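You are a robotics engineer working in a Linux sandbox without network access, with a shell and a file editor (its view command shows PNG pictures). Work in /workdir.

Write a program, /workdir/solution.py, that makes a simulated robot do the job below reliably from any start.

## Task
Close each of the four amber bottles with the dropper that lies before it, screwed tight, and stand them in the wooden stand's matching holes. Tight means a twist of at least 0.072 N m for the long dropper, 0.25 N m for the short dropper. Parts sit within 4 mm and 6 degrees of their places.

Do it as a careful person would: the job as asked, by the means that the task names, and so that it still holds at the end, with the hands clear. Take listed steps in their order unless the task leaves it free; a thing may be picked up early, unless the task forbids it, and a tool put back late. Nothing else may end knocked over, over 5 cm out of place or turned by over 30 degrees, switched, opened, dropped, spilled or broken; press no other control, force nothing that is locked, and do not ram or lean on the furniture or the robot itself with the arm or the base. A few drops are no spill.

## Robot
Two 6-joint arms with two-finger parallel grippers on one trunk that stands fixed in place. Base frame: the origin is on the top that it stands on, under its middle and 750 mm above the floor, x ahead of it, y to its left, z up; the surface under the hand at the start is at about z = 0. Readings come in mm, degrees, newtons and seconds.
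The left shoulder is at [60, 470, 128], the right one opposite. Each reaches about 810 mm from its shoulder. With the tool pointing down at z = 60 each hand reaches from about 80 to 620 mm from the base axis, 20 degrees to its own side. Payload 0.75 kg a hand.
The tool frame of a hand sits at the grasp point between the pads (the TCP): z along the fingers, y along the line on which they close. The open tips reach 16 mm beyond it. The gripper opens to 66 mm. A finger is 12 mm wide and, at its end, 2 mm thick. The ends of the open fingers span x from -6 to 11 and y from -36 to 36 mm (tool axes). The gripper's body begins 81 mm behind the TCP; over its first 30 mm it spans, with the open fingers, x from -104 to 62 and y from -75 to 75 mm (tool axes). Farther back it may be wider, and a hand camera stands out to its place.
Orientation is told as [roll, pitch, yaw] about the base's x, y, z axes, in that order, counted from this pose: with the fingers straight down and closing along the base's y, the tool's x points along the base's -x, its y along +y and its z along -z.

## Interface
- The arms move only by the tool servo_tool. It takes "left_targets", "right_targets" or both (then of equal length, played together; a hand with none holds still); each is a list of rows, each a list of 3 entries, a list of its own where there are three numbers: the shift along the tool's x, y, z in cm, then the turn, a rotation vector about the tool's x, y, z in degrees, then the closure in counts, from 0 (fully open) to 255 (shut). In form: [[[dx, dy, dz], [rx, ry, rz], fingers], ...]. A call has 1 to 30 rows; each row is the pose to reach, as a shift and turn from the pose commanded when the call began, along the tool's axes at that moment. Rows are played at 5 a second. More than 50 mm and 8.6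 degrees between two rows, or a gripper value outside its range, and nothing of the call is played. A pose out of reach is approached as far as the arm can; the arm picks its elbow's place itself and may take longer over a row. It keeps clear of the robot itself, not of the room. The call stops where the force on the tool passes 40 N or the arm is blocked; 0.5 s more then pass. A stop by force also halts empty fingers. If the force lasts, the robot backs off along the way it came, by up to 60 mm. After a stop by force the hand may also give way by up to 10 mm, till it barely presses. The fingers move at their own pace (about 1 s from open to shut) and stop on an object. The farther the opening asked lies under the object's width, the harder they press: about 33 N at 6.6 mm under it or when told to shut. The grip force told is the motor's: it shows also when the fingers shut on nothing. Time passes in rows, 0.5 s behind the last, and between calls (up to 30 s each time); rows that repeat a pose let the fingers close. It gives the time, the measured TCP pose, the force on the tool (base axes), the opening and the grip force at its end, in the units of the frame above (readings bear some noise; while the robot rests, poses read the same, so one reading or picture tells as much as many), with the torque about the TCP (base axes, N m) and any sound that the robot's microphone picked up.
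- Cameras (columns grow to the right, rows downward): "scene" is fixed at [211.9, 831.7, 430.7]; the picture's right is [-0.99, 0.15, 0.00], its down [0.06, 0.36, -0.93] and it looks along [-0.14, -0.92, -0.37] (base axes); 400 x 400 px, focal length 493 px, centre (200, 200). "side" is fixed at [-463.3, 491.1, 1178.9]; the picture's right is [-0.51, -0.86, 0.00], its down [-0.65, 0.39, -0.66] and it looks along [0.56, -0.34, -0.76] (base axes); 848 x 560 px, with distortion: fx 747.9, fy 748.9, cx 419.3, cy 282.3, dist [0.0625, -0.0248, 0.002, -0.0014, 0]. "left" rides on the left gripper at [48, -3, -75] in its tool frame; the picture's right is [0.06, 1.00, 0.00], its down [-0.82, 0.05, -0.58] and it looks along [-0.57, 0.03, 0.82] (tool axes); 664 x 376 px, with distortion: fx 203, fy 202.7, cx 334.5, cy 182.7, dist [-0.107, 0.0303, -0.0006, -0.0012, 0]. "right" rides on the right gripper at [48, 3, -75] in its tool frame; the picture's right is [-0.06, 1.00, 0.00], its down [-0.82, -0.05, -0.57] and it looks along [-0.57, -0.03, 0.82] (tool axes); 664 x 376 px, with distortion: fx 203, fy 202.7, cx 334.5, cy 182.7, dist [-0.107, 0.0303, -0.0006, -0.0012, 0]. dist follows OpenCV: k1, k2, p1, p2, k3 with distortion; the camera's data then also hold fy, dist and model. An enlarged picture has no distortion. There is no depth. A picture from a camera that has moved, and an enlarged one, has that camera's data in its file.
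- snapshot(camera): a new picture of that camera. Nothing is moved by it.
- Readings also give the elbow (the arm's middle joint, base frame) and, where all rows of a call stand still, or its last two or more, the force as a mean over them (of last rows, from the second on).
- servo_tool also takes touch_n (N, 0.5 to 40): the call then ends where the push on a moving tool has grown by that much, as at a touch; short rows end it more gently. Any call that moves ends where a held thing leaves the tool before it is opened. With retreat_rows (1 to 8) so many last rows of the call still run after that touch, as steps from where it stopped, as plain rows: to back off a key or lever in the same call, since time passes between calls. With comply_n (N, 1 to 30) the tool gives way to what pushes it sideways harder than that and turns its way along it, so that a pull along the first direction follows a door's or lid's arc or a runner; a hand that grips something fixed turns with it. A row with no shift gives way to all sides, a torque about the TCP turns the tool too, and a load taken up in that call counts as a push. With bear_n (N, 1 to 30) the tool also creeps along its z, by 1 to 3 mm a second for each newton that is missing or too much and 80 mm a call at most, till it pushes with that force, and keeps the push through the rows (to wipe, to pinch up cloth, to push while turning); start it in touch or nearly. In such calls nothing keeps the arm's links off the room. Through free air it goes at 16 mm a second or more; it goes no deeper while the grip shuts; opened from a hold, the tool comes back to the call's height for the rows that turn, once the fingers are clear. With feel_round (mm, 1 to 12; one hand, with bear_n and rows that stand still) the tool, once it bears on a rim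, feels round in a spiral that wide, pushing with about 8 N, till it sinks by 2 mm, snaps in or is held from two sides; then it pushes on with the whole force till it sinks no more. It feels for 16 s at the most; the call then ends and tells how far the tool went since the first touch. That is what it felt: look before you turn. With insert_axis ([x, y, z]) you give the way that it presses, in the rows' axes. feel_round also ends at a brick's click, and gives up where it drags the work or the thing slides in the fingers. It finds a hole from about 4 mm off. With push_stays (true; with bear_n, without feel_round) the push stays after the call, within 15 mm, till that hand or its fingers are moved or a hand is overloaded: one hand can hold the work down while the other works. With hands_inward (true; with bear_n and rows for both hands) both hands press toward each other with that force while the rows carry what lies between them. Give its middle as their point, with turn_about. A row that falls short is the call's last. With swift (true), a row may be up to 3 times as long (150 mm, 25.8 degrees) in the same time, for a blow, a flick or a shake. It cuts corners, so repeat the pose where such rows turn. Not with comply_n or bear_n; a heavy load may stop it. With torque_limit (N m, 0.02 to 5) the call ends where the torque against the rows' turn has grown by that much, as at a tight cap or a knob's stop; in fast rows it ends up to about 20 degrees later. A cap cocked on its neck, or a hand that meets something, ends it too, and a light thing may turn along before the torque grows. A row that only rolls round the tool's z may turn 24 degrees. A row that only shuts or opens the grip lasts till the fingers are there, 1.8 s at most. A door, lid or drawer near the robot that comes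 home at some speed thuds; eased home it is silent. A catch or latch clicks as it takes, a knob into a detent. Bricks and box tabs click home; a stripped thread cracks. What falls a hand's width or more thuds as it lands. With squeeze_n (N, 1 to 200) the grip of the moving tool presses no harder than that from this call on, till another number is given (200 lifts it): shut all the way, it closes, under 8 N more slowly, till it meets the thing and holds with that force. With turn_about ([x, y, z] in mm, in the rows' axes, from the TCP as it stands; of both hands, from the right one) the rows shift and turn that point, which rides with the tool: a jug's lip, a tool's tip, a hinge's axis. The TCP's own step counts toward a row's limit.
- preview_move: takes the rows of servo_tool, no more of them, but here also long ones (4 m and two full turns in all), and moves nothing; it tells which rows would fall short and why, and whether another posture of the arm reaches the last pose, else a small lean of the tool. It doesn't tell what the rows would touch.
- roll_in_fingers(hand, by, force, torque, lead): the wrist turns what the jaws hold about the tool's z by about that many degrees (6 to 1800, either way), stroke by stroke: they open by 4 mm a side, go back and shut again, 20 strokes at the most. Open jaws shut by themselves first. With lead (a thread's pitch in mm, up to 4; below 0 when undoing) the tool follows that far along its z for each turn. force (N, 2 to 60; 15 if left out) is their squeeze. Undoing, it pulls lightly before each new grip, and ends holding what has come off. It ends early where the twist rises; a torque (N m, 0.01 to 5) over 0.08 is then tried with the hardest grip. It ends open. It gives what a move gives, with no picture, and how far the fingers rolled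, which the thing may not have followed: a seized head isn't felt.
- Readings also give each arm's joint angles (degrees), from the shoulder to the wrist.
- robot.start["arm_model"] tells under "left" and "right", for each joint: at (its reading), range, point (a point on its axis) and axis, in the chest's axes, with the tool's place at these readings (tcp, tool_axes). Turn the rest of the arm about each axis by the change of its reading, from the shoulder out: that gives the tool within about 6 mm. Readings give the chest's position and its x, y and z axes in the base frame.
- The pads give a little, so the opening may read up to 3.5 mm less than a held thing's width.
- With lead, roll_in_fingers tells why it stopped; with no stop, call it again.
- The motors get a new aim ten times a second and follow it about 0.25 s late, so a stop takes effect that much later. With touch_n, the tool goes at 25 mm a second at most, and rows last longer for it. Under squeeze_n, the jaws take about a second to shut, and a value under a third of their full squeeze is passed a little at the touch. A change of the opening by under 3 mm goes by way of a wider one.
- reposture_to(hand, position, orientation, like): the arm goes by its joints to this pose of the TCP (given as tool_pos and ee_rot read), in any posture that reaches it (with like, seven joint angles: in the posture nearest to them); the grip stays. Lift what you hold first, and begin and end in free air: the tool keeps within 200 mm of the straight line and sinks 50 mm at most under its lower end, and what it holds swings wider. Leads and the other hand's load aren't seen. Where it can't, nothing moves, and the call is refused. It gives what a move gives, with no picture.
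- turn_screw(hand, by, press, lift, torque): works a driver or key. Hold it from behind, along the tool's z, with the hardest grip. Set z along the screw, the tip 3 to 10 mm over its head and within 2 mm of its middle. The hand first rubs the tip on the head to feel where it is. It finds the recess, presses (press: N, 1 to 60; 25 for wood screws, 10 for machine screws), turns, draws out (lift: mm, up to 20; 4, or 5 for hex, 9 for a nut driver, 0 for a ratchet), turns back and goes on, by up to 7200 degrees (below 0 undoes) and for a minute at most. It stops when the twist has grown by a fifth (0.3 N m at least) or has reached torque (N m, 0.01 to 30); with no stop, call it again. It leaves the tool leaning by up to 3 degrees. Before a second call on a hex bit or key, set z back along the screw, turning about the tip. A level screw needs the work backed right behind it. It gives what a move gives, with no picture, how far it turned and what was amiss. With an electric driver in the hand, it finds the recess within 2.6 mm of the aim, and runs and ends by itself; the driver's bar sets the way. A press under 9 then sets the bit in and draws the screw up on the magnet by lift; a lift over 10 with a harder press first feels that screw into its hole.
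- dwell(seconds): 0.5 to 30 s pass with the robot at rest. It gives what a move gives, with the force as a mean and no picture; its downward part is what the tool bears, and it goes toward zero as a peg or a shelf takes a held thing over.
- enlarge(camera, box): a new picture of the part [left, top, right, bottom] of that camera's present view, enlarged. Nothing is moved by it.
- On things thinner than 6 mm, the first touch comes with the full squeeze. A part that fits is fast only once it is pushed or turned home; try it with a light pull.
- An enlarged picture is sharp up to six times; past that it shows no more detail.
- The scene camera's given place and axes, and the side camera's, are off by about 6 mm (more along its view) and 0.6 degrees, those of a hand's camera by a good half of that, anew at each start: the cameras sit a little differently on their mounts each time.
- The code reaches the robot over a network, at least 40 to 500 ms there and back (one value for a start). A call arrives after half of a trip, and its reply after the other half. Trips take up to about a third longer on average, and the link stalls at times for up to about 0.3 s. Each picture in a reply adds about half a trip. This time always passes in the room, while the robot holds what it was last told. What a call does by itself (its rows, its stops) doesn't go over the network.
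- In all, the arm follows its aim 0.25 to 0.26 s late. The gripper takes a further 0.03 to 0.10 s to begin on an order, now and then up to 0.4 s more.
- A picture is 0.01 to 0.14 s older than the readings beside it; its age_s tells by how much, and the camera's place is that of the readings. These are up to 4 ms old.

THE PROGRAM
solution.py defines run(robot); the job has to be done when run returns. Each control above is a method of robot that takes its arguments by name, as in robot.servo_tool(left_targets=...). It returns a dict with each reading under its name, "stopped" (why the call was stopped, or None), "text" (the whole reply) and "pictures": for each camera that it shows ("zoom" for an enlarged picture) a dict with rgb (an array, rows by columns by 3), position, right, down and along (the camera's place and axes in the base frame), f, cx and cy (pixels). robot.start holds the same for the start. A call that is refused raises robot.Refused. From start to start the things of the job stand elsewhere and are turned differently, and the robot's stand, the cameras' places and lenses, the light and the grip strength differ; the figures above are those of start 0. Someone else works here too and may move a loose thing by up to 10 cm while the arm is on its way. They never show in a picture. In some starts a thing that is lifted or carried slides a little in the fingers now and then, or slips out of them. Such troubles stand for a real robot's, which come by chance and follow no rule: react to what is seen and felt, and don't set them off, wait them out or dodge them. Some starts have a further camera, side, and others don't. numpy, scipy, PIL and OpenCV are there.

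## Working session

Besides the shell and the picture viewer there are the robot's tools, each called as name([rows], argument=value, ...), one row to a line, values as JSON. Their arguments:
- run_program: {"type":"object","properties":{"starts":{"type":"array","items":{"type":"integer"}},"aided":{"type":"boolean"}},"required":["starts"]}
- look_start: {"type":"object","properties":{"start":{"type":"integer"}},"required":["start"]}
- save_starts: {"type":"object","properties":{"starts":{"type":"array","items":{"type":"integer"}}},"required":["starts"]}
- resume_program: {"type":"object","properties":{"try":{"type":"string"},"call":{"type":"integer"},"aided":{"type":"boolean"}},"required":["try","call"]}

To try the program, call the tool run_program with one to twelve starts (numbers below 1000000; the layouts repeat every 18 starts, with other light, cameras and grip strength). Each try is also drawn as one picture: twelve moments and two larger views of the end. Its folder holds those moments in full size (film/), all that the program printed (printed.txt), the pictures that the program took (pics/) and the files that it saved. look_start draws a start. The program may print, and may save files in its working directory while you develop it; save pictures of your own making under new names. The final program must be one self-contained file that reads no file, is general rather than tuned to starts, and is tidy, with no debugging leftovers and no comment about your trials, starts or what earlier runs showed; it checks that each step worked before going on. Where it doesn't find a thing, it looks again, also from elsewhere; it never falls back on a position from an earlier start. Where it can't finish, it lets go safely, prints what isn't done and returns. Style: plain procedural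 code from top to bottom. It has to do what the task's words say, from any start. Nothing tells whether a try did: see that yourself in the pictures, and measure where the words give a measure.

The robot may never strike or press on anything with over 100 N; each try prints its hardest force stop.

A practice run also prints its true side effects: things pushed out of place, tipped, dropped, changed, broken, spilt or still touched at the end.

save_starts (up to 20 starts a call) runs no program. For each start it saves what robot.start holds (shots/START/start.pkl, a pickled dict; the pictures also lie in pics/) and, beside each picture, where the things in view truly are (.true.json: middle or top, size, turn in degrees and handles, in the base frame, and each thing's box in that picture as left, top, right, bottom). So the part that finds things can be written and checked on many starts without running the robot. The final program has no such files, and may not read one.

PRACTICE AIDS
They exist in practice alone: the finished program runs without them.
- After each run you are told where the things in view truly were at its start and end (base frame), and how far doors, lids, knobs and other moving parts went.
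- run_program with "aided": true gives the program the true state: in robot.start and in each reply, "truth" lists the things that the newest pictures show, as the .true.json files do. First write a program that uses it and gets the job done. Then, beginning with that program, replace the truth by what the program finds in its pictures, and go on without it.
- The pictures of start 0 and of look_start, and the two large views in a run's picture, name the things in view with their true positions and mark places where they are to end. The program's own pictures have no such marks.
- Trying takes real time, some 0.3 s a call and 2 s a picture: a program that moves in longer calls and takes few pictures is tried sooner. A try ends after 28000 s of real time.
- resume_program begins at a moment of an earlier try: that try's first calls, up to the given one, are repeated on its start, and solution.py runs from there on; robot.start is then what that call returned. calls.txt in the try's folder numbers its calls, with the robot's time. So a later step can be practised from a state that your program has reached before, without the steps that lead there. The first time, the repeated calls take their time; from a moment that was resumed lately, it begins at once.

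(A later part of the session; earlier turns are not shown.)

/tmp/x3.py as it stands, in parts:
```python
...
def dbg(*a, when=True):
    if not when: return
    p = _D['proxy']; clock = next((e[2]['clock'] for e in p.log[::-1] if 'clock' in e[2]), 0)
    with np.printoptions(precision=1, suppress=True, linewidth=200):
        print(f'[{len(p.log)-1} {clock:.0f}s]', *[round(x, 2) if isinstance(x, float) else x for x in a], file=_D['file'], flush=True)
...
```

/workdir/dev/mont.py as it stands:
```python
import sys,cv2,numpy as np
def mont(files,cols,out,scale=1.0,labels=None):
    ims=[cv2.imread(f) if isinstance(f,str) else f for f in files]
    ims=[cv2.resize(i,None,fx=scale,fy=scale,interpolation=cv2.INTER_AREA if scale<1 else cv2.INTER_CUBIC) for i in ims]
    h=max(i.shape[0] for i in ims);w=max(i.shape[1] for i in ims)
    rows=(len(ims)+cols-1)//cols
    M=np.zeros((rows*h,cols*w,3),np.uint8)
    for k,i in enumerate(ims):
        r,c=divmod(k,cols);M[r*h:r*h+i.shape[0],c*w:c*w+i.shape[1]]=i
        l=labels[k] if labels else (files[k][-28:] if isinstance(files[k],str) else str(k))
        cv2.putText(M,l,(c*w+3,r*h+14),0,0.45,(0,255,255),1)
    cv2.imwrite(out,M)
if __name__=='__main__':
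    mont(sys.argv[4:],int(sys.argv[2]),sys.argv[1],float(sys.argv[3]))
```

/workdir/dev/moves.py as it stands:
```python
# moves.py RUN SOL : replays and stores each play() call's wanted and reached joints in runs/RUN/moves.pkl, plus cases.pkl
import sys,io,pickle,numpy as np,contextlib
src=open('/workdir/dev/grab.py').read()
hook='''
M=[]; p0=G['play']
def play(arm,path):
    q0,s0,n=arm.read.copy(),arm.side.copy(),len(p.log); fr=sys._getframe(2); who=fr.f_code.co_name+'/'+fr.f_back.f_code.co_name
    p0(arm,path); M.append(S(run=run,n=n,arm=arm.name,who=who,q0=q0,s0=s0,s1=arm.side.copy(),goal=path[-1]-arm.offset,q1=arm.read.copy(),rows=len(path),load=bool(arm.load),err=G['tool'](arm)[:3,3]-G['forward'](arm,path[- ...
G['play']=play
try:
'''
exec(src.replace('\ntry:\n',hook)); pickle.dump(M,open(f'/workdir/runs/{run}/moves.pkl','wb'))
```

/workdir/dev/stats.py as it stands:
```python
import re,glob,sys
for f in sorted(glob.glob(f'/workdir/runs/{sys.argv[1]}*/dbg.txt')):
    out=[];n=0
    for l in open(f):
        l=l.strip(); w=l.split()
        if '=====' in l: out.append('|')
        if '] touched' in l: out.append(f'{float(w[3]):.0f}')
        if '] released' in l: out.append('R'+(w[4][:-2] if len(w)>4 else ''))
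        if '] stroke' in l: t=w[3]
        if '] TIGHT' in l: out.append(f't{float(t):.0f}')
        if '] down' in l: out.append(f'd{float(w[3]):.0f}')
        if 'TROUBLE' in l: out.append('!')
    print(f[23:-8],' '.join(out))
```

run_program(starts=[30,36,56,59,62,64,69,70,72,84,91,101], aided=true)

```text
start 30: the program ran to its end; ended at 1170 s after 731 calls; force stops 0; side effects: none; picture: runs/014_start30/film.png
truly, at the start (base frame, mm): large dropper bottle middle [212.0, 327.0, 56.0], turned -178.0 degrees; slim dropper bottle middle [179.0, 419.0, 29.0], turned 70.0 degrees; squat dropper bottle middle [216.0, 228.0, 28.0], turned -150.0 degrees; squat dropper bottle middle [145.0, 50.0, 28.0], turned 175.0 degrees; long dropper middle [285.0, 408.0, 8.0], turned -96.0 degrees; short dropper middle [290.0, 330.0, 10.0], turned -121.0 degrees; short dropper middle [292.0, 208.0, 10.0], turned -111.0 degrees; short dropper middle [246.0, 38.0, 10.0], turned -73.0 degrees; oil pump middle [512.0, -420.0, 183.0], slid to -0.0 (shut 0.0, open 15.0); perfume cap middle [463.0, 284.0, 159.0], turned -82.0 degrees; small beaker middle [350.0, -450.0, 34.0], turned -60.0 degrees; jojoba pump bottle middle [525.0, -420.0, 80.0], turned -90.0 degrees; perfume bottle middle [463.0, 284.0, 111.0], turned -82.0 degrees; swivel mirror middle [546.0, 269.0, 239.0], turned to 124.1 degrees (shut 0.0, open 180.0); organiser lid middle [493.0, 268.0, 121.0], turned to -0.0 degrees (shut 0.0, open 67.0); small funnel middle [448.0, -553.0, 25.0], turned -50.0 degrees
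truly, at the end (base frame, mm): large dropper bottle middle [350.0, -184.0, 62.0], turned 90.0 degrees; slim dropper bottle middle [350.0, -236.0, 35.0], turned 116.0 degrees; squat dropper bottle middle [351.0, -286.0, 34.0], turned 131.0 degrees; squat dropper bottle middle [351.0, -335.0, 34.0], turned -111.0 degrees; long dropper middle [350.0, -184.0, 79.0], turned -54.0 degrees; short dropper middle [350.0, -236.0, 52.0], turned -48.0 degrees; short dropper middle [351.0, -286.0, 51.0], turned -54.0 degrees; short dropper middle [351.0, -335.0, 51.0], turned 134.0 degrees; small beaker middle [350.0, -450.0, 34.0], turned -60.0 degrees; glass stirring rod middle [215.0, -400.0, 3.0], turned -82.0 degrees; perfume cap middle [463.0, 284.0, 159.0], turned -82.0 degrees; oil pump middle [512.0, -420.0, 183.0], slid to -0.0 (shut 0.0, open 15.0); perfume bottle middle [463.0, 284.0, 111.0], turned -82.0 degrees; wooden bottle stand middle [350.0, -259.0, 12.0], turned -90.0 degrees; organiser lid middle [493.0, 268.0, 121.0], turned to -0.0 degrees (shut 0.0, open 67.0); swivel mirror middle [546.0, 269.0, 239.0], turned to 124.1 degrees (shut 0.0, open 180.0)
truly, parts that move: oil pump slides from 0 (shut) to 15 (open) mm: -0 at the start, -0 to -0 on the way, -0 at the end; swivel mirror turns from 0 (shut) to 180 (open) degrees: 124.1 at the start, 124.1 to 124.1 on the way, 124.1 at the end; organiser lid turns from 0 (shut) to 67 (open) degrees: -0 at the start, -0 to -0 on the way, -0 at the end; organiser top drawer slides from 0 (shut) to 140 (open) mm: 0 at the start, 0 to 0 on the way, 0 at the end; organiser bottom drawer slides from 0 (shut) to 140 (open) mm: 0 at the start, 0 to 0 on the way, 0 at the end
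Trouble: something is in the way of the fingers at the slim bottle.

start 36: the program ran to its end; ended at 1108 s after 696 calls; force stops 0; side effects: none; picture: runs/014_start36/film.png
truly, at the start (base frame, mm): large dropper bottle middle [65.0, 204.0, 56.0], turned -177.0 degrees; slim dropper bottle middle [284.0, 280.0, 29.0], turned -142.0 degrees; squat dropper bottle middle [217.0, 357.0, 28.0], turned -135.0 degrees; squat dropper bottle middle [132.0, 9.0, 28.0], turned 111.0 degrees; long dropper middle [172.0, 251.0, 8.0], turned -80.0 degrees; short dropper middle [193.0, 118.0, 10.0], turned -137.0 degrees; short dropper middle [294.0, 105.0, 10.0], turned -108.0 degrees; short dropper middle [183.0, -111.0, 10.0], turned -111.0 degrees; oil pump middle [512.0, -520.0, 183.0], slid to -0.0 (shut 0.0, open 15.0); jojoba pump bottle middle [525.0, -520.0, 80.0], turned -90.0 degrees; small beaker middle [350.0, -550.0, 34.0], turned -60.0 degrees; wooden bottle stand middle [350.0, -360.0, 12.0], turned -90.0 degrees; small funnel middle [448.0, -653.0, 25.0], turned -50.0 degrees; glass stirring rod middle [215.0, -500.0, 3.0], turned -82.0 degrees; large beaker middle [540.0, -685.0, 48.0], turned 110.0 degrees; perfume cap middle [463.0, 184.0, 159.0], turned -82.0 degrees
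truly, at the end (base frame, mm): large dropper bottle middle [351.0, -284.0, 62.0], turned 163.0 degrees; slim dropper bottle middle [350.0, -336.0, 35.0], turned 145.0 degrees; squat dropper bottle middle [352.0, -386.0, 34.0], turned 151.0 degrees; squat dropper bottle middle [352.0, -436.0, 34.0], turned 180.0 degrees; long dropper middle [351.0, -284.0, 79.0], turned -31.0 degrees; short dropper middle [350.0, -336.0, 52.0], turned -16.0 degrees; short dropper middle [352.0, -386.0, 51.0], turned -40.0 degrees; short dropper middle [352.0, -436.0, 51.0], turned 142.0 degrees; wooden bottle stand middle [351.0, -360.0, 12.0], turned -90.0 degrees; glass stirring rod middle [215.0, -500.0, 3.0], turned -82.0 degrees; small beaker middle [350.0, -550.0, 34.0], turned -60.0 degrees; oil pump middle [512.0, -520.0, 183.0], slid to -0.0 (shut 0.0, open 15.0); perfume cap middle [463.0, 184.0, 159.0], turned -82.0 degrees; perfume bottle middle [463.0, 184.0, 111.0], turned -82.0 degrees; jojoba pump bottle middle [525.0, -520.0, 80.0], turned -90.0 degrees; organiser lid middle [493.0, 168.0, 121.0], turned to -0.0 degrees (shut 0.0, open 67.0)
truly, parts that move: oil pump slides from 0 (shut) to 15 (open) mm: -0 at the start, -0 to -0 on the way, -0 at the end; organiser lid turns from 0 (shut) to 67 (open) degrees: -0 at the start, -0 to -0 on the way, -0 at the end; swivel mirror turns from 0 (shut) to 180 (open) degrees: 124.1 at the start, 124.1 to 124.1 on the way, 124.1 at the end; organiser top drawer slides from 0 (shut) to 140 (open) mm: 0 at the start, 0 to 0 on the way, 0 at the end; organiser bottom drawer slides from 0 (shut) to 140 (open) mm: 0 at the start, 0 to 0 on the way, 0 at the end

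start 56: the program ran to its end; ended at 1189 s after 754 calls; force stops 0; side effects: none; picture: runs/014_start56/film.png
truly, at the start (base frame, mm): large dropper bottle middle [186.0, 357.0, 56.0], turned -68.0 degrees; slim dropper bottle middle [332.0, 443.0, 29.0], turned 111.0 degrees; squat dropper bottle middle [177.0, -15.0, 28.0], turned -178.0 degrees; squat dropper bottle middle [385.0, -140.0, 28.0], turned -145.0 degrees; long dropper middle [280.0, 299.0, 8.0], turned -85.0 degrees; short dropper middle [305.0, 228.0, 10.0], turned -127.0 degrees; short dropper middle [253.0, 114.0, 10.0], turned -106.0 degrees; short dropper middle [341.0, -64.0, 10.0], turned -127.0 degrees; deodorant cap middle [459.0, 8.0, 100.0], turned -94.0 degrees; roll-on deodorant middle [459.0, 8.0, 57.0], turned -94.0 degrees; perfume cap middle [463.0, 184.0, 159.0], turned -82.0 degrees; perfume bottle middle [463.0, 184.0, 111.0], turned -82.0 degrees; swivel mirror middle [546.0, 169.0, 239.0], turned to 124.1 degrees (shut 0.0, open 180.0); organiser lid middle [493.0, 168.0, 121.0], turned to -0.0 degrees (shut 0.0, open 67.0); organiser top drawer middle [496.0, 169.0, 80.0], slid to 0.0 (shut 0.0, open 140.0); make-up organiser middle [505.0, 168.0, 129.0], turned -90.0 degrees
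truly, at the end (base frame, mm): large dropper bottle middle [351.0, -284.0, 62.0], turned -138.0 degrees; slim dropper bottle middle [352.0, -337.0, 35.0], turned 39.0 degrees; squat dropper bottle middle [350.0, -387.0, 34.0], turned 135.0 degrees; squat dropper bottle middle [351.0, -437.0, 34.0], turned 7.0 degrees; long dropper middle [351.0, -284.0, 79.0], turned -45.0 degrees; short dropper middle [352.0, -337.0, 52.0], turned -39.0 degrees; short dropper middle [350.0, -387.0, 51.0], turned -56.0 degrees; short dropper middle [351.0, -437.0, 51.0], turned 133.0 degrees; wooden bottle stand middle [351.0, -360.0, 12.0], turned -90.0 degrees; glass stirring rod middle [215.0, -500.0, 3.0], turned -82.0 degrees; small beaker middle [350.0, -550.0, 34.0], turned -60.0 degrees; oil pump middle [511.0, -520.0, 183.0], slid to -0.0 (shut 0.0, open 15.0); perfume cap middle [463.0, 184.0, 159.0], turned -82.0 degrees; perfume bottle middle [463.0, 184.0, 111.0], turned -82.0 degrees; jojoba pump bottle middle [525.0, -520.0, 80.0], turned -90.0 degrees; organiser lid middle [493.0, 168.0, 121.0], turned to -0.0 degrees (shut 0.0, open 67.0)
truly, parts that move: swivel mirror turns from 0 (shut) to 180 (open) degrees: 124.1 at the start, 124.1 to 124.1 on the way, 124.1 at the end; organiser lid turns from 0 (shut) to 67 (open) degrees: -0 at the start, -0 to -0 on the way, -0 at the end; organiser top drawer slides from 0 (shut) to 140 (open) mm: 0 at the start, 0 to 0 on the way, 0 at the end; oil pump slides from 0 (shut) to 15 (open) mm: -0 at the start, -0 to -0 on the way, -0 at the end; organiser bottom drawer slides from 0 (shut) to 140 (open) mm: 0 at the start, 0 to 0 on the way, 0 at the end

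start 59: the program ran to its end; ended at 1357 s after 719 calls; force stops 0; side effects: none; picture: runs/014_start59/film.png
truly, at the start (base frame, mm): large dropper bottle middle [272.0, 415.0, 56.0], turned -14.0 degrees; slim dropper bottle middle [96.0, 198.0, 29.0], turned -99.0 degrees; squat dropper bottle middle [352.0, 62.0, 28.0], turned -83.0 degrees; squat dropper bottle middle [101.0, 59.0, 28.0], turned 48.0 degrees; long dropper middle [267.0, 348.0, 8.0], turned -114.0 degrees; short dropper middle [226.0, 205.0, 10.0], turned -99.0 degrees; short dropper middle [271.0, 93.0, 10.0], turned -117.0 degrees; short dropper middle [169.0, -104.0, 10.0], turned -103.0 degrees; deodorant cap middle [459.0, 8.0, 100.0], turned -94.0 degrees; perfume cap middle [463.0, 184.0, 159.0], turned -82.0 degrees; roll-on deodorant middle [459.0, 8.0, 57.0], turned -94.0 degrees; swivel mirror middle [546.0, 169.0, 239.0], turned to 124.1 degrees (shut 0.0, open 180.0); perfume bottle middle [463.0, 184.0, 111.0], turned -82.0 degrees; organiser lid middle [493.0, 168.0, 121.0], turned to -0.0 degrees (shut 0.0, open 67.0); organiser top drawer middle [496.0, 169.0, 80.0], slid to 0.0 (shut 0.0, open 140.0); make-up organiser middle [505.0, 168.0, 129.0], turned -90.0 degrees
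truly, at the end (base frame, mm): large dropper bottle middle [350.0, -285.0, 62.0], turned -118.0 degrees; slim dropper bottle middle [350.0, -336.0, 35.0], turned -141.0 degrees; squat dropper bottle middle [350.0, -386.0, 34.0], turned -172.0 degrees; squat dropper bottle middle [352.0, -436.0, 34.0], turned 111.0 degrees; long dropper middle [350.0, -285.0, 79.0], turned -52.0 degrees; short dropper middle [350.0, -336.0, 52.0], turned -51.0 degrees; short dropper middle [350.0, -386.0, 51.0], turned -58.0 degrees; short dropper middle [352.0, -436.0, 51.0], turned 136.0 degrees; wooden bottle stand middle [351.0, -360.0, 12.0], turned -90.0 degrees; glass stirring rod middle [215.0, -500.0, 3.0], turned -82.0 degrees; small beaker middle [350.0, -550.0, 34.0], turned -60.0 degrees; oil pump middle [511.0, -520.0, 183.0], slid to -0.0 (shut 0.0, open 15.0); perfume cap middle [463.0, 184.0, 159.0], turned -82.0 degrees; perfume bottle middle [463.0, 184.0, 111.0], turned -82.0 degrees; jojoba pump bottle middle [525.0, -520.0, 80.0], turned -90.0 degrees; organiser lid middle [493.0, 168.0, 121.0], turned to -0.0 degrees (shut 0.0, open 67.0)
truly, parts that move: swivel mirror turns from 0 (shut) to 180 (open) degrees: 124.1 at the start, 124.1 to 124.1 on the way, 124.1 at the end; organiser lid turns from 0 (shut) to 67 (open) degrees: -0 at the start, -0 to -0 on the way, -0 at the end; organiser top drawer slides from 0 (shut) to 140 (open) mm: 0 at the start, 0 to 0 on the way, 0 at the end; oil pump slides from 0 (shut) to 15 (open) mm: -0 at the start, -0 to -0 on the way, -0 at the end; organiser bottom drawer slides from 0 (shut) to 140 (open) mm: 0 at the start, 0 to 0 on the way, 0 at the end

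start 62: the program ran to its end; ended at 1354 s after 728 calls; force stops 0; side effects: none; picture: runs/014_start62/film.png
truly, at the start (base frame, mm): large dropper bottle middle [255.0, 432.0, 56.0], turned 7.0 degrees; slim dropper bottle middle [65.0, 278.0, 29.0], turned 47.0 degrees; squat dropper bottle middle [83.0, 54.0, 28.0], turned -139.0 degrees; squat dropper bottle middle [119.0, -148.0, 28.0], turned -115.0 degrees; long dropper middle [228.0, 318.0, 8.0], turned -73.0 degrees; short dropper middle [214.0, 158.0, 10.0], turned -85.0 degrees; short dropper middle [171.0, 61.0, 10.0], turned -90.0 degrees; short dropper middle [136.0, -94.0, 10.0], turned -133.0 degrees; oil pump middle [462.0, -520.0, 183.0], slid to -0.0 (shut 0.0, open 15.0); jojoba pump bottle middle [475.0, -520.0, 80.0], turned -90.0 degrees; small beaker middle [300.0, -550.0, 34.0], turned -60.0 degrees; wooden bottle stand middle [300.0, -360.0, 12.0], turned -90.0 degrees; small funnel middle [398.0, -653.0, 25.0], turned -50.0 degrees; perfume cap middle [413.0, 184.0, 159.0], turned -82.0 degrees; large beaker middle [490.0, -685.0, 48.0], turned 110.0 degrees; perfume bottle middle [413.0, 184.0, 111.0], turned -82.0 degrees
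truly, at the end (base frame, mm): large dropper bottle middle [298.0, -283.0, 62.0], turned -101.0 degrees; slim dropper bottle middle [298.0, -335.0, 35.0], turned 18.0 degrees; squat dropper bottle middle [298.0, -386.0, 34.0], turned -157.0 degrees; squat dropper bottle middle [298.0, -435.0, 34.0], turned -37.0 degrees; long dropper middle [298.0, -283.0, 79.0], turned -40.0 degrees; short dropper middle [298.0, -335.0, 52.0], turned -36.0 degrees; short dropper middle [298.0, -386.0, 51.0], turned 148.0 degrees; short dropper middle [298.0, -435.0, 51.0], turned 135.0 degrees; oil pump middle [462.0, -520.0, 183.0], slid to -0.0 (shut 0.0, open 15.0); wooden bottle stand middle [298.0, -359.0, 12.0], turned -90.0 degrees; small beaker middle [300.0, -550.0, 34.0], turned -60.0 degrees; perfume cap middle [413.0, 184.0, 159.0], turned -82.0 degrees; glass stirring rod middle [165.0, -500.0, 3.0], turned -82.0 degrees; perfume bottle middle [413.0, 184.0, 111.0], turned -82.0 degrees; jojoba pump bottle middle [475.0, -520.0, 80.0], turned -90.0 degrees; organiser lid middle [443.0, 168.0, 121.0], turned to -0.0 degrees (shut 0.0, open 67.0)
truly, parts that move: oil pump slides from 0 (shut) to 15 (open) mm: -0 at the start, -0 to -0 on the way, -0 at the end; organiser lid turns from 0 (shut) to 67 (open) degrees: -0 at the start, -0 to -0 on the way, -0 at the end; swivel mirror turns from 0 (shut) to 180 (open) degrees: 124.1 at the start, 124.1 to 124.1 on the way, 124.1 at the end; organiser top drawer slides from 0 (shut) to 140 (open) mm: 0 at the start, 0 to 0 on the way, 0 at the end; organiser bottom drawer slides from 0 (shut) to 140 (open) mm: 0 at the start, 0 to 0 on the way, 0 at the end

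start 64: the program ran to its end; ended at 1242 s after 774 calls; force stops 0; side effects: none; picture: runs/014_start64/film.png
truly, at the start (base frame, mm): large dropper bottle middle [132.0, 72.0, 56.0], turned -143.0 degrees; slim dropper bottle middle [216.0, 175.0, 29.0], turned 126.0 degrees; squat dropper bottle middle [265.0, 3.0, 28.0], turned 32.0 degrees; squat dropper bottle middle [403.0, 15.0, 28.0], turned 51.0 degrees; long dropper middle [187.0, 250.0, 8.0], turned -77.0 degrees; short dropper middle [330.0, 274.0, 10.0], turned -135.0 degrees; short dropper middle [384.0, 153.0, 10.0], turned -127.0 degrees; short dropper middle [355.0, 58.0, 10.0], turned -68.0 degrees; perfume cap middle [513.0, 234.0, 159.0], turned -82.0 degrees; perfume bottle middle [513.0, 234.0, 111.0], turned -82.0 degrees; deodorant cap middle [509.0, 58.0, 100.0], turned -94.0 degrees; organiser lid middle [543.0, 218.0, 121.0], turned to -0.0 degrees (shut 0.0, open 67.0); swivel mirror middle [596.0, 219.0, 239.0], turned to 124.1 degrees (shut 0.0, open 180.0); organiser top drawer middle [546.0, 219.0, 80.0], slid to 0.0 (shut 0.0, open 140.0); roll-on deodorant middle [509.0, 58.0, 57.0], turned -94.0 degrees; make-up organiser middle [554.0, 218.0, 129.0], turned -90.0 degrees
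truly, at the end (base frame, mm): large dropper bottle middle [401.0, -234.0, 62.0], turned 162.0 degrees; slim dropper bottle middle [400.0, -286.0, 35.0], turned 49.0 degrees; squat dropper bottle middle [400.0, -387.0, 34.0], turned 119.0 degrees; squat dropper bottle middle [400.0, -336.0, 34.0], turned -45.0 degrees; long dropper middle [401.0, -234.0, 79.0], turned -54.0 degrees; short dropper middle [400.0, -286.0, 52.0], turned -53.0 degrees; short dropper middle [400.0, -336.0, 51.0], turned -57.0 degrees; short dropper middle [400.0, -387.0, 51.0], turned 129.0 degrees; glass stirring rod middle [265.0, -450.0, 3.0], turned -82.0 degrees; small beaker middle [400.0, -500.0, 34.0], turned -60.0 degrees; wooden bottle stand middle [400.0, -310.0, 12.0], turned -90.0 degrees; oil pump middle [562.0, -470.0, 183.0], slid to -0.0 (shut 0.0, open 15.0); perfume cap middle [513.0, 234.0, 159.0], turned -82.0 degrees; perfume bottle middle [513.0, 234.0, 111.0], turned -82.0 degrees; organiser lid middle [543.0, 218.0, 121.0], turned to -0.0 degrees (shut 0.0, open 67.0); jojoba pump bottle middle [575.0, -470.0, 80.0], turned -90.0 degrees
truly, parts that move: organiser lid turns from 0 (shut) to 67 (open) degrees: -0 at the start, -0 to -0 on the way, -0 at the end; swivel mirror turns from 0 (shut) to 180 (open) degrees: 124.1 at the start, 124.1 to 124.1 on the way, 124.1 at the end; organiser top drawer slides from 0 (shut) to 140 (open) mm: 0 at the start, 0 to 0 on the way, 0 at the end; oil pump slides from 0 (shut) to 15 (open) mm: -0 at the start, -0 to -0 on the way, -0 at the end; organiser bottom drawer slides from 0 (shut) to 140 (open) mm: 0 at the start, 0 to 0 on the way, 0 at the end

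start 69: the program ran to its end; ended at 1174 s after 728 calls; force stops 0; side effects: none; picture: runs/014_start69/film.png
truly, at the start (base frame, mm): large dropper bottle middle [222.0, 493.0, 56.0], turned -74.0 degrees; slim dropper bottle middle [148.0, 63.0, 29.0], turned -100.0 degrees; squat dropper bottle middle [252.0, 264.0, 28.0], turned 36.0 degrees; squat dropper bottle middle [288.0, 5.0, 28.0], turned -29.0 degrees; long dropper middle [275.0, 397.0, 8.0], turned -103.0 degrees; short dropper middle [207.0, 172.0, 10.0], turned -85.0 degrees; short dropper middle [353.0, 156.0, 10.0], turned -107.0 degrees; short dropper middle [364.0, -8.0, 10.0], turned -121.0 degrees; oil pump middle [562.0, -470.0, 183.0], slid to -0.0 (shut 0.0, open 15.0); small beaker middle [400.0, -500.0, 34.0], turned -60.0 degrees; perfume cap middle [513.0, 234.0, 159.0], turned -82.0 degrees; jojoba pump bottle middle [575.0, -470.0, 80.0], turned -90.0 degrees; perfume bottle middle [513.0, 234.0, 111.0], turned -82.0 degrees; glass stirring rod middle [265.0, -450.0, 3.0], turned -82.0 degrees; wooden bottle stand middle [400.0, -310.0, 12.0], turned -90.0 degrees; small funnel middle [498.0, -603.0, 25.0], turned -50.0 degrees
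truly, at the end (base frame, mm): large dropper bottle middle [402.0, -234.0, 62.0], turned 156.0 degrees; slim dropper bottle middle [401.0, -286.0, 35.0], turned -149.0 degrees; squat dropper bottle middle [181.0, 38.0, 28.0], turned -55.0 degrees; squat dropper bottle middle [401.0, -387.0, 34.0], turned 55.0 degrees; long dropper middle [402.0, -234.0, 79.0], turned -43.0 degrees; short dropper middle [401.0, -286.0, 52.0], turned -56.0 degrees; short dropper middle [186.0, -19.0, 12.0], turned -93.0 degrees; short dropper middle [401.0, -387.0, 51.0], turned 144.0 degrees; glass stirring rod middle [265.0, -450.0, 3.0], turned -82.0 degrees; small beaker middle [400.0, -500.0, 34.0], turned -60.0 degrees; wooden bottle stand middle [401.0, -310.0, 12.0], turned -90.0 degrees; perfume cap middle [513.0, 234.0, 159.0], turned -82.0 degrees; oil pump middle [562.0, -470.0, 183.0], slid to -0.0 (shut 0.0, open 15.0); perfume bottle middle [513.0, 234.0, 111.0], turned -82.0 degrees; organiser lid middle [543.0, 218.0, 121.0], turned to -0.0 degrees (shut 0.0, open 67.0); jojoba pump bottle middle [575.0, -470.0, 80.0], turned -90.0 degrees
truly, parts that move: oil pump slides from 0 (shut) to 15 (open) mm: -0 at the start, -0 to -0 on the way, -0 at the end; organiser lid turns from 0 (shut) to 67 (open) degrees: -0 at the start, -0 to -0 on the way, -0 at the end; swivel mirror turns from 0 (shut) to 180 (open) degrees: 124.1 at the start, 124.1 to 124.1 on the way, 124.1 at the end; organiser top drawer slides from 0 (shut) to 140 (open) mm: 0 at the start, 0 to 0 on the way, 0 at the end; organiser bottom drawer slides from 0 (shut) to 140 (open) mm: 0 at the start, 0 to 0 on the way, 0 at the end
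Trouble: the stem and the neck are not seen clearly.
Trouble: the stem and the neck are not seen clearly.
Trouble: the stem and the neck are not seen clearly.
Trouble: the stem and the neck are not seen clearly.
Trouble: the stem and the neck are not seen clearly.
Not done: the squat bottle is not closed and in its hole.

start 70: the program ran to its end; ended at 1181 s after 684 calls; force stops 0; side effects: none; picture: runs/014_start70/film.png
truly, at the start (base frame, mm): large dropper bottle middle [198.0, 280.0, 56.0], turned -141.0 degrees; slim dropper bottle middle [297.0, 55.0, 29.0], turned -173.0 degrees; squat dropper bottle middle [303.0, -120.0, 28.0], turned -140.0 degrees; squat dropper bottle middle [110.0, 38.0, 28.0], turned 25.0 degrees; long dropper middle [235.0, 379.0, 8.0], turned -74.0 degrees; short dropper middle [392.0, 241.0, 10.0], turned -128.0 degrees; short dropper middle [198.0, 48.0, 10.0], turned -86.0 degrees; short dropper middle [250.0, -22.0, 10.0], turned -74.0 degrees; deodorant cap middle [509.0, 58.0, 100.0], turned -94.0 degrees; perfume cap middle [513.0, 234.0, 159.0], turned -82.0 degrees; roll-on deodorant middle [509.0, 58.0, 57.0], turned -94.0 degrees; perfume bottle middle [513.0, 234.0, 111.0], turned -82.0 degrees; organiser lid middle [543.0, 218.0, 121.0], turned to -0.0 degrees (shut 0.0, open 67.0); swivel mirror middle [596.0, 219.0, 239.0], turned to 124.1 degrees (shut 0.0, open 180.0); organiser top drawer middle [546.0, 219.0, 80.0], slid to 0.0 (shut 0.0, open 140.0); wooden bottle stand middle [400.0, -310.0, 12.0], turned -90.0 degrees
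truly, at the end (base frame, mm): large dropper bottle middle [400.0, -234.0, 62.0], turned 138.0 degrees; slim dropper bottle middle [401.0, -287.0, 35.0], turned 113.0 degrees; squat dropper bottle middle [400.0, -386.0, 34.0], turned -40.0 degrees; squat dropper bottle middle [401.0, -337.0, 34.0], turned 112.0 degrees; long dropper middle [400.0, -234.0, 79.0], turned -62.0 degrees; short dropper middle [401.0, -287.0, 52.0], turned -41.0 degrees; short dropper middle [401.0, -337.0, 51.0], turned 131.0 degrees; short dropper middle [400.0, -386.0, 51.0], turned 132.0 degrees; glass stirring rod middle [265.0, -450.0, 3.0], turned -82.0 degrees; small beaker middle [400.0, -500.0, 34.0], turned -60.0 degrees; wooden bottle stand middle [400.0, -310.0, 12.0], turned -90.0 degrees; perfume cap middle [513.0, 234.0, 159.0], turned -82.0 degrees; oil pump middle [561.0, -470.0, 183.0], slid to -0.0 (shut 0.0, open 15.0); perfume bottle middle [513.0, 234.0, 111.0], turned -82.0 degrees; organiser lid middle [543.0, 218.0, 121.0], turned to -0.0 degrees (shut 0.0, open 67.0); organiser top drawer middle [546.0, 219.0, 80.0], slid to 0.0 (shut 0.0, open 140.0)
truly, parts that move: organiser lid turns from 0 (shut) to 67 (open) degrees: -0 at the start, -0 to -0 on the way, -0 at the end; swivel mirror turns from 0 (shut) to 180 (open) degrees: 124.1 at the start, 124.1 to 124.1 on the way, 124.1 at the end; organiser top drawer slides from 0 (shut) to 140 (open) mm: 0 at the start, 0 to 0 on the way, 0 at the end; oil pump slides from 0 (shut) to 15 (open) mm: -0 at the start, -0 to -0 on the way, -0 at the end; organiser bottom drawer slides from 0 (shut) to 140 (open) mm: 0 at the start, 0 to 0 on the way, 0 at the end

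start 72: the program ran to its end; ended at 1262 s after 752 calls; force stops 0; side effects: none; picture: runs/014_start72/film.png
truly, at the start (base frame, mm): large dropper bottle middle [65.0, 204.0, 56.0], turned -177.0 degrees; slim dropper bottle middle [284.0, 280.0, 29.0], turned -142.0 degrees; squat dropper bottle middle [217.0, 357.0, 28.0], turned -135.0 degrees; squat dropper bottle middle [132.0, 9.0, 28.0], turned 111.0 degrees; long dropper middle [172.0, 251.0, 8.0], turned -80.0 degrees; short dropper middle [193.0, 118.0, 10.0], turned -137.0 degrees; short dropper middle [294.0, 105.0, 10.0], turned -108.0 degrees; short dropper middle [183.0, -111.0, 10.0], turned -111.0 degrees; oil pump middle [512.0, -520.0, 183.0], slid to -0.0 (shut 0.0, open 15.0); jojoba pump bottle middle [525.0, -520.0, 80.0], turned -90.0 degrees; small beaker middle [350.0, -550.0, 34.0], turned -60.0 degrees; wooden bottle stand middle [350.0, -360.0, 12.0], turned -90.0 degrees; small funnel middle [448.0, -653.0, 25.0], turned -50.0 degrees; glass stirring rod middle [215.0, -500.0, 3.0], turned -82.0 degrees; large beaker middle [540.0, -685.0, 48.0], turned 110.0 degrees; perfume cap middle [463.0, 184.0, 159.0], turned -82.0 degrees
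truly, at the end (base frame, mm): large dropper bottle middle [350.0, -284.0, 62.0], turned 164.0 degrees; slim dropper bottle middle [351.0, -335.0, 35.0], turned 147.0 degrees; squat dropper bottle middle [352.0, -385.0, 34.0], turned 152.0 degrees; squat dropper bottle middle [351.0, -435.0, 34.0], turned 174.0 degrees; long dropper middle [350.0, -284.0, 79.0], turned -39.0 degrees; short dropper middle [351.0, -335.0, 52.0], turned -32.0 degrees; short dropper middle [352.0, -385.0, 52.0], turned -42.0 degrees; short dropper middle [351.0, -435.0, 51.0], turned 120.0 degrees; wooden bottle stand middle [351.0, -359.0, 12.0], turned -90.0 degrees; glass stirring rod middle [215.0, -500.0, 3.0], turned -82.0 degrees; small beaker middle [350.0, -550.0, 34.0], turned -60.0 degrees; oil pump middle [512.0, -520.0, 183.0], slid to -0.0 (shut 0.0, open 15.0); perfume cap middle [463.0, 184.0, 159.0], turned -82.0 degrees; perfume bottle middle [463.0, 184.0, 111.0], turned -82.0 degrees; jojoba pump bottle middle [525.0, -520.0, 80.0], turned -90.0 degrees; organiser lid middle [493.0, 168.0, 121.0], turned to -0.0 degrees (shut 0.0, open 67.0)
truly, parts that move: oil pump slides from 0 (shut) to 15 (open) mm: -0 at the start, -0 to -0 on the way, -0 at the end; organiser lid turns from 0 (shut) to 67 (open) degrees: -0 at the start, -0 to -0 on the way, -0 at the end; swivel mirror turns from 0 (shut) to 180 (open) degrees: 124.1 at the start, 124.1 to 124.1 on the way, 124.1 at the end; organiser top drawer slides from 0 (shut) to 140 (open) mm: 0 at the start, 0 to 0 on the way, 0 at the end; organiser bottom drawer slides from 0 (shut) to 140 (open) mm: 0 at the start, 0 to 0 on the way, 0 at the end
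Trouble: the stem and the neck are not seen clearly.

start 84: the program ran to its end; ended at 1353 s after 729 calls; force stops 0; side effects: none; picture: runs/014_start84/film.png
truly, at the start (base frame, mm): large dropper bottle middle [212.0, 327.0, 56.0], turned -178.0 degrees; slim dropper bottle middle [179.0, 419.0, 29.0], turned 70.0 degrees; squat dropper bottle middle [216.0, 228.0, 28.0], turned -150.0 degrees; squat dropper bottle middle [145.0, 50.0, 28.0], turned 175.0 degrees; long dropper middle [285.0, 408.0, 8.0], turned -96.0 degrees; short dropper middle [290.0, 330.0, 10.0], turned -121.0 degrees; short dropper middle [292.0, 208.0, 10.0], turned -111.0 degrees; short dropper middle [246.0, 38.0, 10.0], turned -73.0 degrees; oil pump middle [512.0, -420.0, 183.0], slid to -0.0 (shut 0.0, open 15.0); small beaker middle [350.0, -450.0, 34.0], turned -60.0 degrees; jojoba pump bottle middle [525.0, -420.0, 80.0], turned -90.0 degrees; small funnel middle [448.0, -553.0, 25.0], turned -50.0 degrees; large beaker middle [540.0, -585.0, 48.0], turned 110.0 degrees; perfume cap middle [463.0, 284.0, 159.0], turned -82.0 degrees; glass stirring rod middle [215.0, -400.0, 3.0], turned -82.0 degrees; wooden bottle stand middle [350.0, -260.0, 12.0], turned -90.0 degrees
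truly, at the end (base frame, mm): large dropper bottle middle [352.0, -183.0, 62.0], turned 89.0 degrees; slim dropper bottle middle [351.0, -236.0, 35.0], turned 105.0 degrees; squat dropper bottle middle [352.0, -286.0, 34.0], turned 130.0 degrees; squat dropper bottle middle [352.0, -336.0, 34.0], turned -110.0 degrees; long dropper middle [352.0, -183.0, 79.0], turned -67.0 degrees; short dropper middle [351.0, -236.0, 52.0], turned -63.0 degrees; short dropper middle [352.0, -286.0, 52.0], turned -63.0 degrees; short dropper middle [352.0, -336.0, 51.0], turned 128.0 degrees; small beaker middle [350.0, -450.0, 34.0], turned -60.0 degrees; perfume cap middle [463.0, 284.0, 159.0], turned -82.0 degrees; glass stirring rod middle [215.0, -400.0, 3.0], turned -82.0 degrees; oil pump middle [512.0, -420.0, 183.0], slid to -0.0 (shut 0.0, open 15.0); perfume bottle middle [463.0, 284.0, 111.0], turned -82.0 degrees; wooden bottle stand middle [351.0, -259.0, 12.0], turned -90.0 degrees; organiser lid middle [493.0, 268.0, 121.0], turned to -0.0 degrees (shut 0.0, open 67.0); swivel mirror middle [546.0, 269.0, 239.0], turned to 124.1 degrees (shut 0.0, open 180.0)
truly, parts that move: oil pump slides from 0 (shut) to 15 (open) mm: -0 at the start, -0 to -0 on the way, -0 at the end; organiser lid turns from 0 (shut) to 67 (open) degrees: -0 at the start, -0 to -0 on the way, -0 at the end; swivel mirror turns from 0 (shut) to 180 (open) degrees: 124.1 at the start, 124.1 to 124.1 on the way, 124.1 at the end; organiser top drawer slides from 0 (shut) to 140 (open) mm: 0 at the start, 0 to 0 on the way, 0 at the end; organiser bottom drawer slides from 0 (shut) to 140 (open) mm: 0 at the start, 0 to 0 on the way, 0 at the end

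start 91: the program ran to its end; ended at 1366 s after 744 calls; force stops 0; side effects: none; picture: runs/014_start91/film.png
truly, at the start (base frame, mm): large dropper bottle middle [98.0, 310.0, 56.0], turned -158.0 degrees; slim dropper bottle middle [266.0, 245.0, 29.0], turned 87.0 degrees; squat dropper bottle middle [406.0, 10.0, 28.0], turned 168.0 degrees; squat dropper bottle middle [245.0, -72.0, 28.0], turned 147.0 degrees; long dropper middle [220.0, 323.0, 8.0], turned -116.0 degrees; short dropper middle [380.0, 272.0, 10.0], turned -136.0 degrees; short dropper middle [362.0, 186.0, 10.0], turned -106.0 degrees; short dropper middle [284.0, -4.0, 10.0], turned -105.0 degrees; oil pump middle [562.0, -420.0, 183.0], slid to -0.0 (shut 0.0, open 15.0); small beaker middle [400.0, -450.0, 34.0], turned -60.0 degrees; small funnel middle [498.0, -553.0, 25.0], turned -50.0 degrees; jojoba pump bottle middle [575.0, -420.0, 80.0], turned -90.0 degrees; glass stirring rod middle [265.0, -400.0, 3.0], turned -82.0 degrees; perfume cap middle [513.0, 284.0, 159.0], turned -82.0 degrees; kitchen scale middle [315.0, -640.0, 9.0], turned -90.0 degrees; large beaker middle [590.0, -585.0, 48.0], turned 110.0 degrees
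truly, at the end (base frame, mm): large dropper bottle middle [399.0, -184.0, 62.0], turned 148.0 degrees; slim dropper bottle middle [400.0, -237.0, 35.0], turned 2.0 degrees; squat dropper bottle middle [401.0, -288.0, 34.0], turned 69.0 degrees; squat dropper bottle middle [399.0, -337.0, 34.0], turned -121.0 degrees; long dropper middle [399.0, -184.0, 79.0], turned -62.0 degrees; short dropper middle [400.0, -237.0, 52.0], turned -55.0 degrees; short dropper middle [401.0, -288.0, 51.0], turned -58.0 degrees; short dropper middle [399.0, -337.0, 51.0], turned 141.0 degrees; glass stirring rod middle [265.0, -400.0, 3.0], turned -82.0 degrees; small beaker middle [400.0, -450.0, 34.0], turned -60.0 degrees; perfume cap middle [513.0, 284.0, 159.0], turned -82.0 degrees; wooden bottle stand middle [400.0, -260.0, 12.0], turned -90.0 degrees; oil pump middle [562.0, -420.0, 183.0], slid to -0.0 (shut 0.0, open 15.0); perfume bottle middle [513.0, 284.0, 111.0], turned -82.0 degrees; organiser lid middle [543.0, 268.0, 121.0], turned to -0.0 degrees (shut 0.0, open 67.0); kitchen scale middle [315.0, -640.0, 9.0], turned -90.0 degrees
truly, parts that move: oil pump slides from 0 (shut) to 15 (open) mm: -0 at the start, -0 to -0 on the way, -0 at the end; organiser lid turns from 0 (shut) to 67 (open) degrees: -0 at the start, -0 to -0 on the way, -0 at the end; swivel mirror turns from 0 (shut) to 180 (open) degrees: 124.1 at the start, 124.1 to 124.1 on the way, 124.1 at the end; kitchen scale tare button slides from 0 (shut) to 2 (open) mm: -0 at the start, -0 to -0 on the way, -0 at the end; organiser top drawer slides from 0 (shut) to 140 (open) mm: 0 at the start, 0 to 0 on the way, 0 at the end; organiser bottom drawer slides from 0 (shut) to 140 (open) mm: 0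 at the start, 0 to 0 on the way, 0 at the end

start 101: the program ran to its end; ended at 1134 s after 728 calls; force stops 0; side effects: none; picture: runs/014_start101/film.png
truly, at the start (base frame, mm): large dropper bottle middle [347.0, 448.0, 56.0], turned -30.0 degrees; slim dropper bottle middle [214.0, 166.0, 29.0], turned 76.0 degrees; squat dropper bottle middle [403.0, 116.0, 28.0], turned 146.0 degrees; squat dropper bottle middle [164.0, 174.0, 28.0], turned -2.0 degrees; long dropper middle [296.0, 398.0, 8.0], turned -124.0 degrees; short dropper middle [360.0, 251.0, 10.0], turned -139.0 degrees; short dropper middle [312.0, 166.0, 10.0], turned -98.0 degrees; short dropper middle [328.0, 8.0, 10.0], turned -79.0 degrees; perfume cap middle [513.0, 234.0, 159.0], turned -82.0 degrees; deodorant cap middle [509.0, 58.0, 100.0], turned -94.0 degrees; perfume bottle middle [513.0, 234.0, 111.0], turned -82.0 degrees; swivel mirror middle [596.0, 219.0, 239.0], turned to 124.1 degrees (shut 0.0, open 180.0); roll-on deodorant middle [509.0, 58.0, 57.0], turned -94.0 degrees; organiser lid middle [543.0, 218.0, 121.0], turned to -0.0 degrees (shut 0.0, open 67.0); organiser top drawer middle [546.0, 219.0, 80.0], slid to 0.0 (shut 0.0, open 140.0); make-up organiser middle [555.0, 218.0, 129.0], turned -90.0 degrees
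truly, at the end (base frame, mm): large dropper bottle middle [402.0, -233.0, 62.0], turned -149.0 degrees; slim dropper bottle middle [403.0, -285.0, 35.0], turned -11.0 degrees; squat dropper bottle middle [403.0, -385.0, 34.0], turned 56.0 degrees; squat dropper bottle middle [403.0, -336.0, 34.0], turned -51.0 degrees; long dropper middle [402.0, -233.0, 79.0], turned -55.0 degrees; short dropper middle [403.0, -285.0, 52.0], turned -38.0 degrees; short dropper middle [403.0, -336.0, 52.0], turned -44.0 degrees; short dropper middle [403.0, -385.0, 51.0], turned -54.0 degrees; glass stirring rod middle [265.0, -450.0, 3.0], turned -82.0 degrees; small beaker middle [400.0, -500.0, 34.0], turned -60.0 degrees; wooden bottle stand middle [402.0, -309.0, 12.0], turned -90.0 degrees; perfume cap middle [513.0, 234.0, 159.0], turned -82.0 degrees; oil pump middle [561.0, -470.0, 183.0], slid to -0.0 (shut 0.0, open 15.0); perfume bottle middle [513.0, 234.0, 111.0], turned -82.0 degrees; organiser lid middle [543.0, 218.0, 121.0], turned to -0.0 degrees (shut 0.0, open 67.0); jojoba pump bottle middle [575.0, -470.0, 80.0], turned -90.0 degrees
truly, parts that move: swivel mirror turns from 0 (shut) to 180 (open) degrees: 124.1 at the start, 124.1 to 124.1 on the way, 124.1 at the end; organiser lid turns from 0 (shut) to 67 (open) degrees: -0 at the start, -0 to -0 on the way, -0 at the end; organiser top drawer slides from 0 (shut) to 140 (open) mm: 0 at the start, 0 to 0 on the way, 0 at the end; organiser bottom drawer slides from 0 (shut) to 140 (open) mm: 0 at the start, 0 to 0 on the way, 0 at the end; oil pump slides from 0 (shut) to 15 (open) mm: -0 at the start, -0 to -0 on the way, -0 at the end
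```

```bash
cd /workdir; python3 dev/stats.py 014; grep -B4 "TROUBLE" runs/014_start69/dbg.txt runs/014_start72/dbg.txt runs/014_start30/dbg.txt | cut -c14-190; grep -h preview runs/014*/dbg.txt | cut -c1-150 | sed 's/^\[[^]]*\] //' | cut -c1-90 | sort | uniq -c | sort -rn | head -8; python3 - <<'E'
import glob,re,collections,numpy as np
S=collections.defaultdict(list)
for f in sorted(glob.glob('/workdir/runs/014*/dbg.txt')):
    for l in open(f):
        w=l.split()
        if '] slide' in l:
            k=w[4]+('-side' if w[4]!='cap' and abs(float(w[6])-20.3)>.35 else ''); S[k].append(float(w[5]))
            if float(w[5])>2.5: print(f[-15:-8],l.strip()[:150])
for k,v in S.items(): print(k,len(v),np.percentile(v,[0,10,50,90,100]))
E
```

```text
101 | -12 R-9 t447 d0 | -12 R-9 t427 d1 | -12 R-9 t432 d2 | -14 R-9 t436 d1
30 | -15 R-9 t452 d0 | ! -13 R-9 t431 d2 | -12 R-9 t439 d1 | -11 R-9 t443 d-0
36 | -11 R-9 t456 d-1 | -15 R-9 t427 d1 | -11 -2 -11 R-9 t447 d-1 | -12 R-9 t438 d1
56 | -11 -3 -13 R-9 t447 d0 | -15 R-9 t429 d-1 | -12 R-9 t431 d2 | -11 R-9 t441 d1
59 | -13 R-9 t447 d2 | -15 R-9 t434 d2 | -14 R-9 t434 d2 | -11 R-9 t446 d1
62 | -7 -6 -16 R-9 t445 d1 | -10 -1 -1 -10 R-9 t430 d3 | -15 R-10 t433 d2 | -11 R-9 t439 d2
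64 | -10 -1 -11 R-9 t457 d-1 | -5 -5 -5 -5 -5 -14 R-9 t431 d2 | -12 R-9 t433 d-2 | -11 R-9 t449 d-1
69 | -10 -1 -2 -2 -11 R-9 t458 d2 | -14 R-9 t434 d2 | ! ! ! ! ! | -8 1 -8 R-9 t435 d2
70 | -14 R-9 t459 d-1 | -11 R-9 t442 d-0 | -9 0 -9 R-9 t444 d0 | -13 R-9 t437 d-0
72 | -14 R-9 t454 d0 | -15 R-9 t427 d3 | ! -11 -1 -2 -1 -10 R-9 t432 d0 | -11 R-9 t437 d-0
84 | -13 R-9 t442 d-0 | -14 R-9 t435 d2 | -13 R-9 t430 d1 | -10 -1 -10 R-9 t449 d-1
91 | -12 R-9 t455 d0 | -15 R-9 t430 d1 | -11 R-9 t443 d2 | -10 -10 -10 -1 -1 -10 R-9 t442 d1
t69/dbg.txt-[488 764s] held right 0.63 [-6.5 -1.2 -0.4] [-1.  -0.3 -0. ] <squat err [ 0.3 18.4 11.1] tilt 0.1/3> <squat err [ 1.2 11.8 10.7] tilt 1.2/3>
t69/dbg.txt-[488 764s] travel left [7.7 7.3 2.9] [-57.2  14.  105.2  30.2  41.2 -60.5] [-59.3  14.1  69.2   0.   96.7 -39.3]
t69/dbg.txt-[492 774s] slide left cap 0.5 20.2 <short err [-4.  -0.6 -3.1] tilt 0.3/2>
t69/dbg.txt-[498 783s]  stem right 0.34 0.2 [0.4 0.6] [-0.   1.1  7.6]
t69/dbg.txt:[498 783s] TROUBLE the stem and the neck are not seen clearly
t69/dbg.txt-[503 793s] slide right squat -4.0 20.8 <squat err [ 0.3 20.8 11.5] tilt 1.4/4>
t69/dbg.txt-[503 793s] held right 0.61 [-7.8 -0.9 -0.1] [-0. -2.  0.] <squat err [ 0.3 20.8 11.5] tilt 1.4/4> <squat err [ 1.5 12.  11.2] tilt 3.4/4>
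t69/dbg.txt-[505 794s] slide left cap 0.5 20.2 <short err [-4.7 -0.6 -3.3] tilt 0.2/2>
t69/dbg.txt-[509 801s]  stem right 0.31 0.18 [-0.3  1.1] [-0.   1.6  6.9]
t69/dbg.txt:[509 801s] TROUBLE the stem and the neck are not seen clearly
t69/dbg.txt-[514 811s] slide right squat -4.0 20.8 <squat err [ 0.9 20.5 11.5] tilt 1.0/4>
t69/dbg.txt-[514 811s] held right 0.62 [-8.  -0.9  0. ] [-0.1 -1.9  0. ] <squat err [ 0.9 20.5 11.5] tilt 1.0/4> <squat err [ 2.  11.6 11.3] tilt 2.8/4>
t69/dbg.txt-[516 813s] slide left cap 0.5 20.2 <short err [-4.8 -0.8 -3.1] tilt 0.5/2>
t69/dbg.txt-[520 820s]  stem right 0.23 0.22 [-1.9  0.5] [-0.   2.5  3.5]
t69/dbg.txt:[520 820s] TROUBLE the stem and the neck are not seen clearly
t69/dbg.txt-[525 830s] slide right squat -4.0 18.9 <squat err [ 0.3 28.8 12. ] tilt 0.9/5>
t69/dbg.txt-[525 830s] held right 0.29 [-4.3  1.4 -0.2] [-0.8 -3.2  0. ] <squat err [ 0.3 28.8 12. ] tilt 0.9/5> <squat err [-1.3 22.8 11.7] tilt 4.1/5>
t69/dbg.txt-[527 831s] slide left cap 0.5 20.2 <short err [-5.  -0.7 -2.7] tilt 0.2/2>
t69/dbg.txt-[533 841s]  stem right 0.18 0.27 [3.  6.2] [-0.   3.7  1.7]
t69/dbg.txt:[533 841s] TROUBLE the stem and the neck are not seen clearly
t69/dbg.txt-[538 850s] slide right squat -4.0 18.3 <squat err [-0.5 31.5 12.5] tilt 0.9/4>
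t69/dbg.txt-[538 850s] held right 0.25 [-5.7  1.5  0.8] [-1.8 -0.2  0. ] <squat err [-0.5 31.5 12.5] tilt 0.9/4> <squat err [-2.7 25.6 13.3] tilt 2.3/4>
t69/dbg.txt-[540 852s] slide left cap 0.5 20.2 <short err [-5.  -0.3 -3.5] tilt 0.2/2>
t69/dbg.txt-[544 859s]  stem right 0.21 0.3 [2.2 4.6] [-0.   4.5  4.6]
t69/dbg.txt:[544 859s] TROUBLE the stem and the neck are not seen clearly

t72/dbg.txt-[446 761s]  stem right 0.65 0.39 [-1.6  1. ] [-0.   0.4  1.4]
t72/dbg.txt-[447 761s]  stem left 0.37 1.0 [-1.5 -1.6] [ 0.  -0.2 -6.6]
t72/dbg.txt-[447 761s] line up [ 1.7 -2.3  0. ] [-1.  -1.3  0. ] [  1.6 -11.3  -8.3] 49.36 <gap 50.9 xy [ 2. -2.] tilt 1/1 yaw 107>
t72/dbg.txt-[450 765s]  stem right 0.65 0.34 [-1.3 -2. ] [-0.   0.6  1.6]
t72/dbg.txt:[450 765s] TROUBLE the stem and the neck are not seen clearly

t30/dbg.txt-[235 384s] preview left hand would fall short: row 10 (row 10: the arm would meet the robot's body; short by 11.0 mm and 0.0 degrees; no clear posture reaches the la
t30/dbg.txt-[236 384s] preview left hand would fall short: row 9, 10 (row 9: the arm would meet the robot's body; short by 10.0 mm and 0.0 degrees; no clear posture reaches the 
t30/dbg.txt-[237 384s] pick left slim 0 0 13.55
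t30/dbg.txt-[241 391s] sight slim 0.79 [ 1.4  0.1 -0.3] <slim  err [ 0.5 -0.3 -0.6] tilt 0.2/0>
t30/dbg.txt:[248 398s] TROUBLE something is in the way of the fingers at the slim bottle
     16 preview left hand would fall short: row 9, 10 (row 9: the arm would meet the robot's body;
      7 preview left hand would fall short: row 8, 9, 10 (row 8: the arm would meet the robot's bo
      6 preview left hand would fall short: row 10 (row 10: the arm would meet the robot's body; s
      1 preview left hand would fall short: row 5, 6, 9, 10 (row 5: joint 6 at its end (1 is at th
start36 [257 425s] slide left cap 3.0 20.0 <short err [ 1.3  0.1 -1.5] tilt 0.2/0>
start84 [276 520s] slide left cap 3.0 19.9 <short err [ 7.4  2.9 -1. ] tilt 0.6/1>
large-side 15 [-4.  -3.  -1.   1.   2.5]
cap 54 [-2.5  0.   1.   2.   3. ]
large 33 [-2.5 -1.5  0.5  1.4  1.5]
slim-side 7 [-2.  -1.7 -1.   0.6  1.5]
slim 41 [-4.  -1.5  0.   1.5  2.5]
squat-side 30 [-4.   -4.   -1.    0.05  1.  ]
squat 42 [-4.   -3.95 -0.25  1.5   2.5 ]
```

```bash
cd /workdir && (for r in runs/014_start*; do echo $(basename $r); done | xargs -P2 -I{} python3 dev/moves.py {} sol_014.py > /tmp/moves.log 2>&1 &) ; cat dev/show.py
```

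```text
# show.py RUN n1,n2,.. [cols] [scale]  -> pics/m1.png with fitted contours ; RUN:n also allowed
import sys,pickle,cv2,numpy as np,functools; sys.path.insert(0,'/workdir/dev')
from mont import mont
@functools.cache
def load(run): return pickle.load(open(f'/workdir/runs/{run}/log.pkl','rb')), pickle.load(open(f'/workdir/runs/{run}/fits.pkl','rb'))
def pic(run,n,fits=None):
    log,F=load(run); p=list(log[n][2]['pictures'].values())[0]
    im=np.ascontiguousarray((255*(cv2.imdecode(p['rgb'],1)[...,::-1]/255.)**.6).astype('uint8')); lab=f'{run[-7:]} {n} {log[n][1]["camera"]}'
    for m,k,uv,sh in (F if fits is None else fits):
        if m==n:
            lab+=f' {k} {sh:.2f}'
            for u in uv[::3]: cv2.circle(im,tuple(np.clip(u+.5,-1e4,1e4).astype(int).tolist()),1,(0,255,0) if k!='cap' else (255,0,255),-1)
    return im,lab
if __name__=='__main__':
    run=sys.argv[1]; items=[]
    for t in sys.argv[2].split(','):
        if ':' in t: run,t=t.split(':')
        a,_,b=t.partition('-')
        items+=[pic(run,n) for n in range(max(1,int(a)),min(int(b or a)+1,len(load(run)[0]))) if load(run)[0][n][2].get('pictures')]
    mont([i[0] for i in items],int(sys.argv[3]) if len(sys.argv)>3 else 3,'/workdir/pics/m1.png',float(sys.argv[4]) if len(sys.argv)>4 else .7,[i[1] for i in items])
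```

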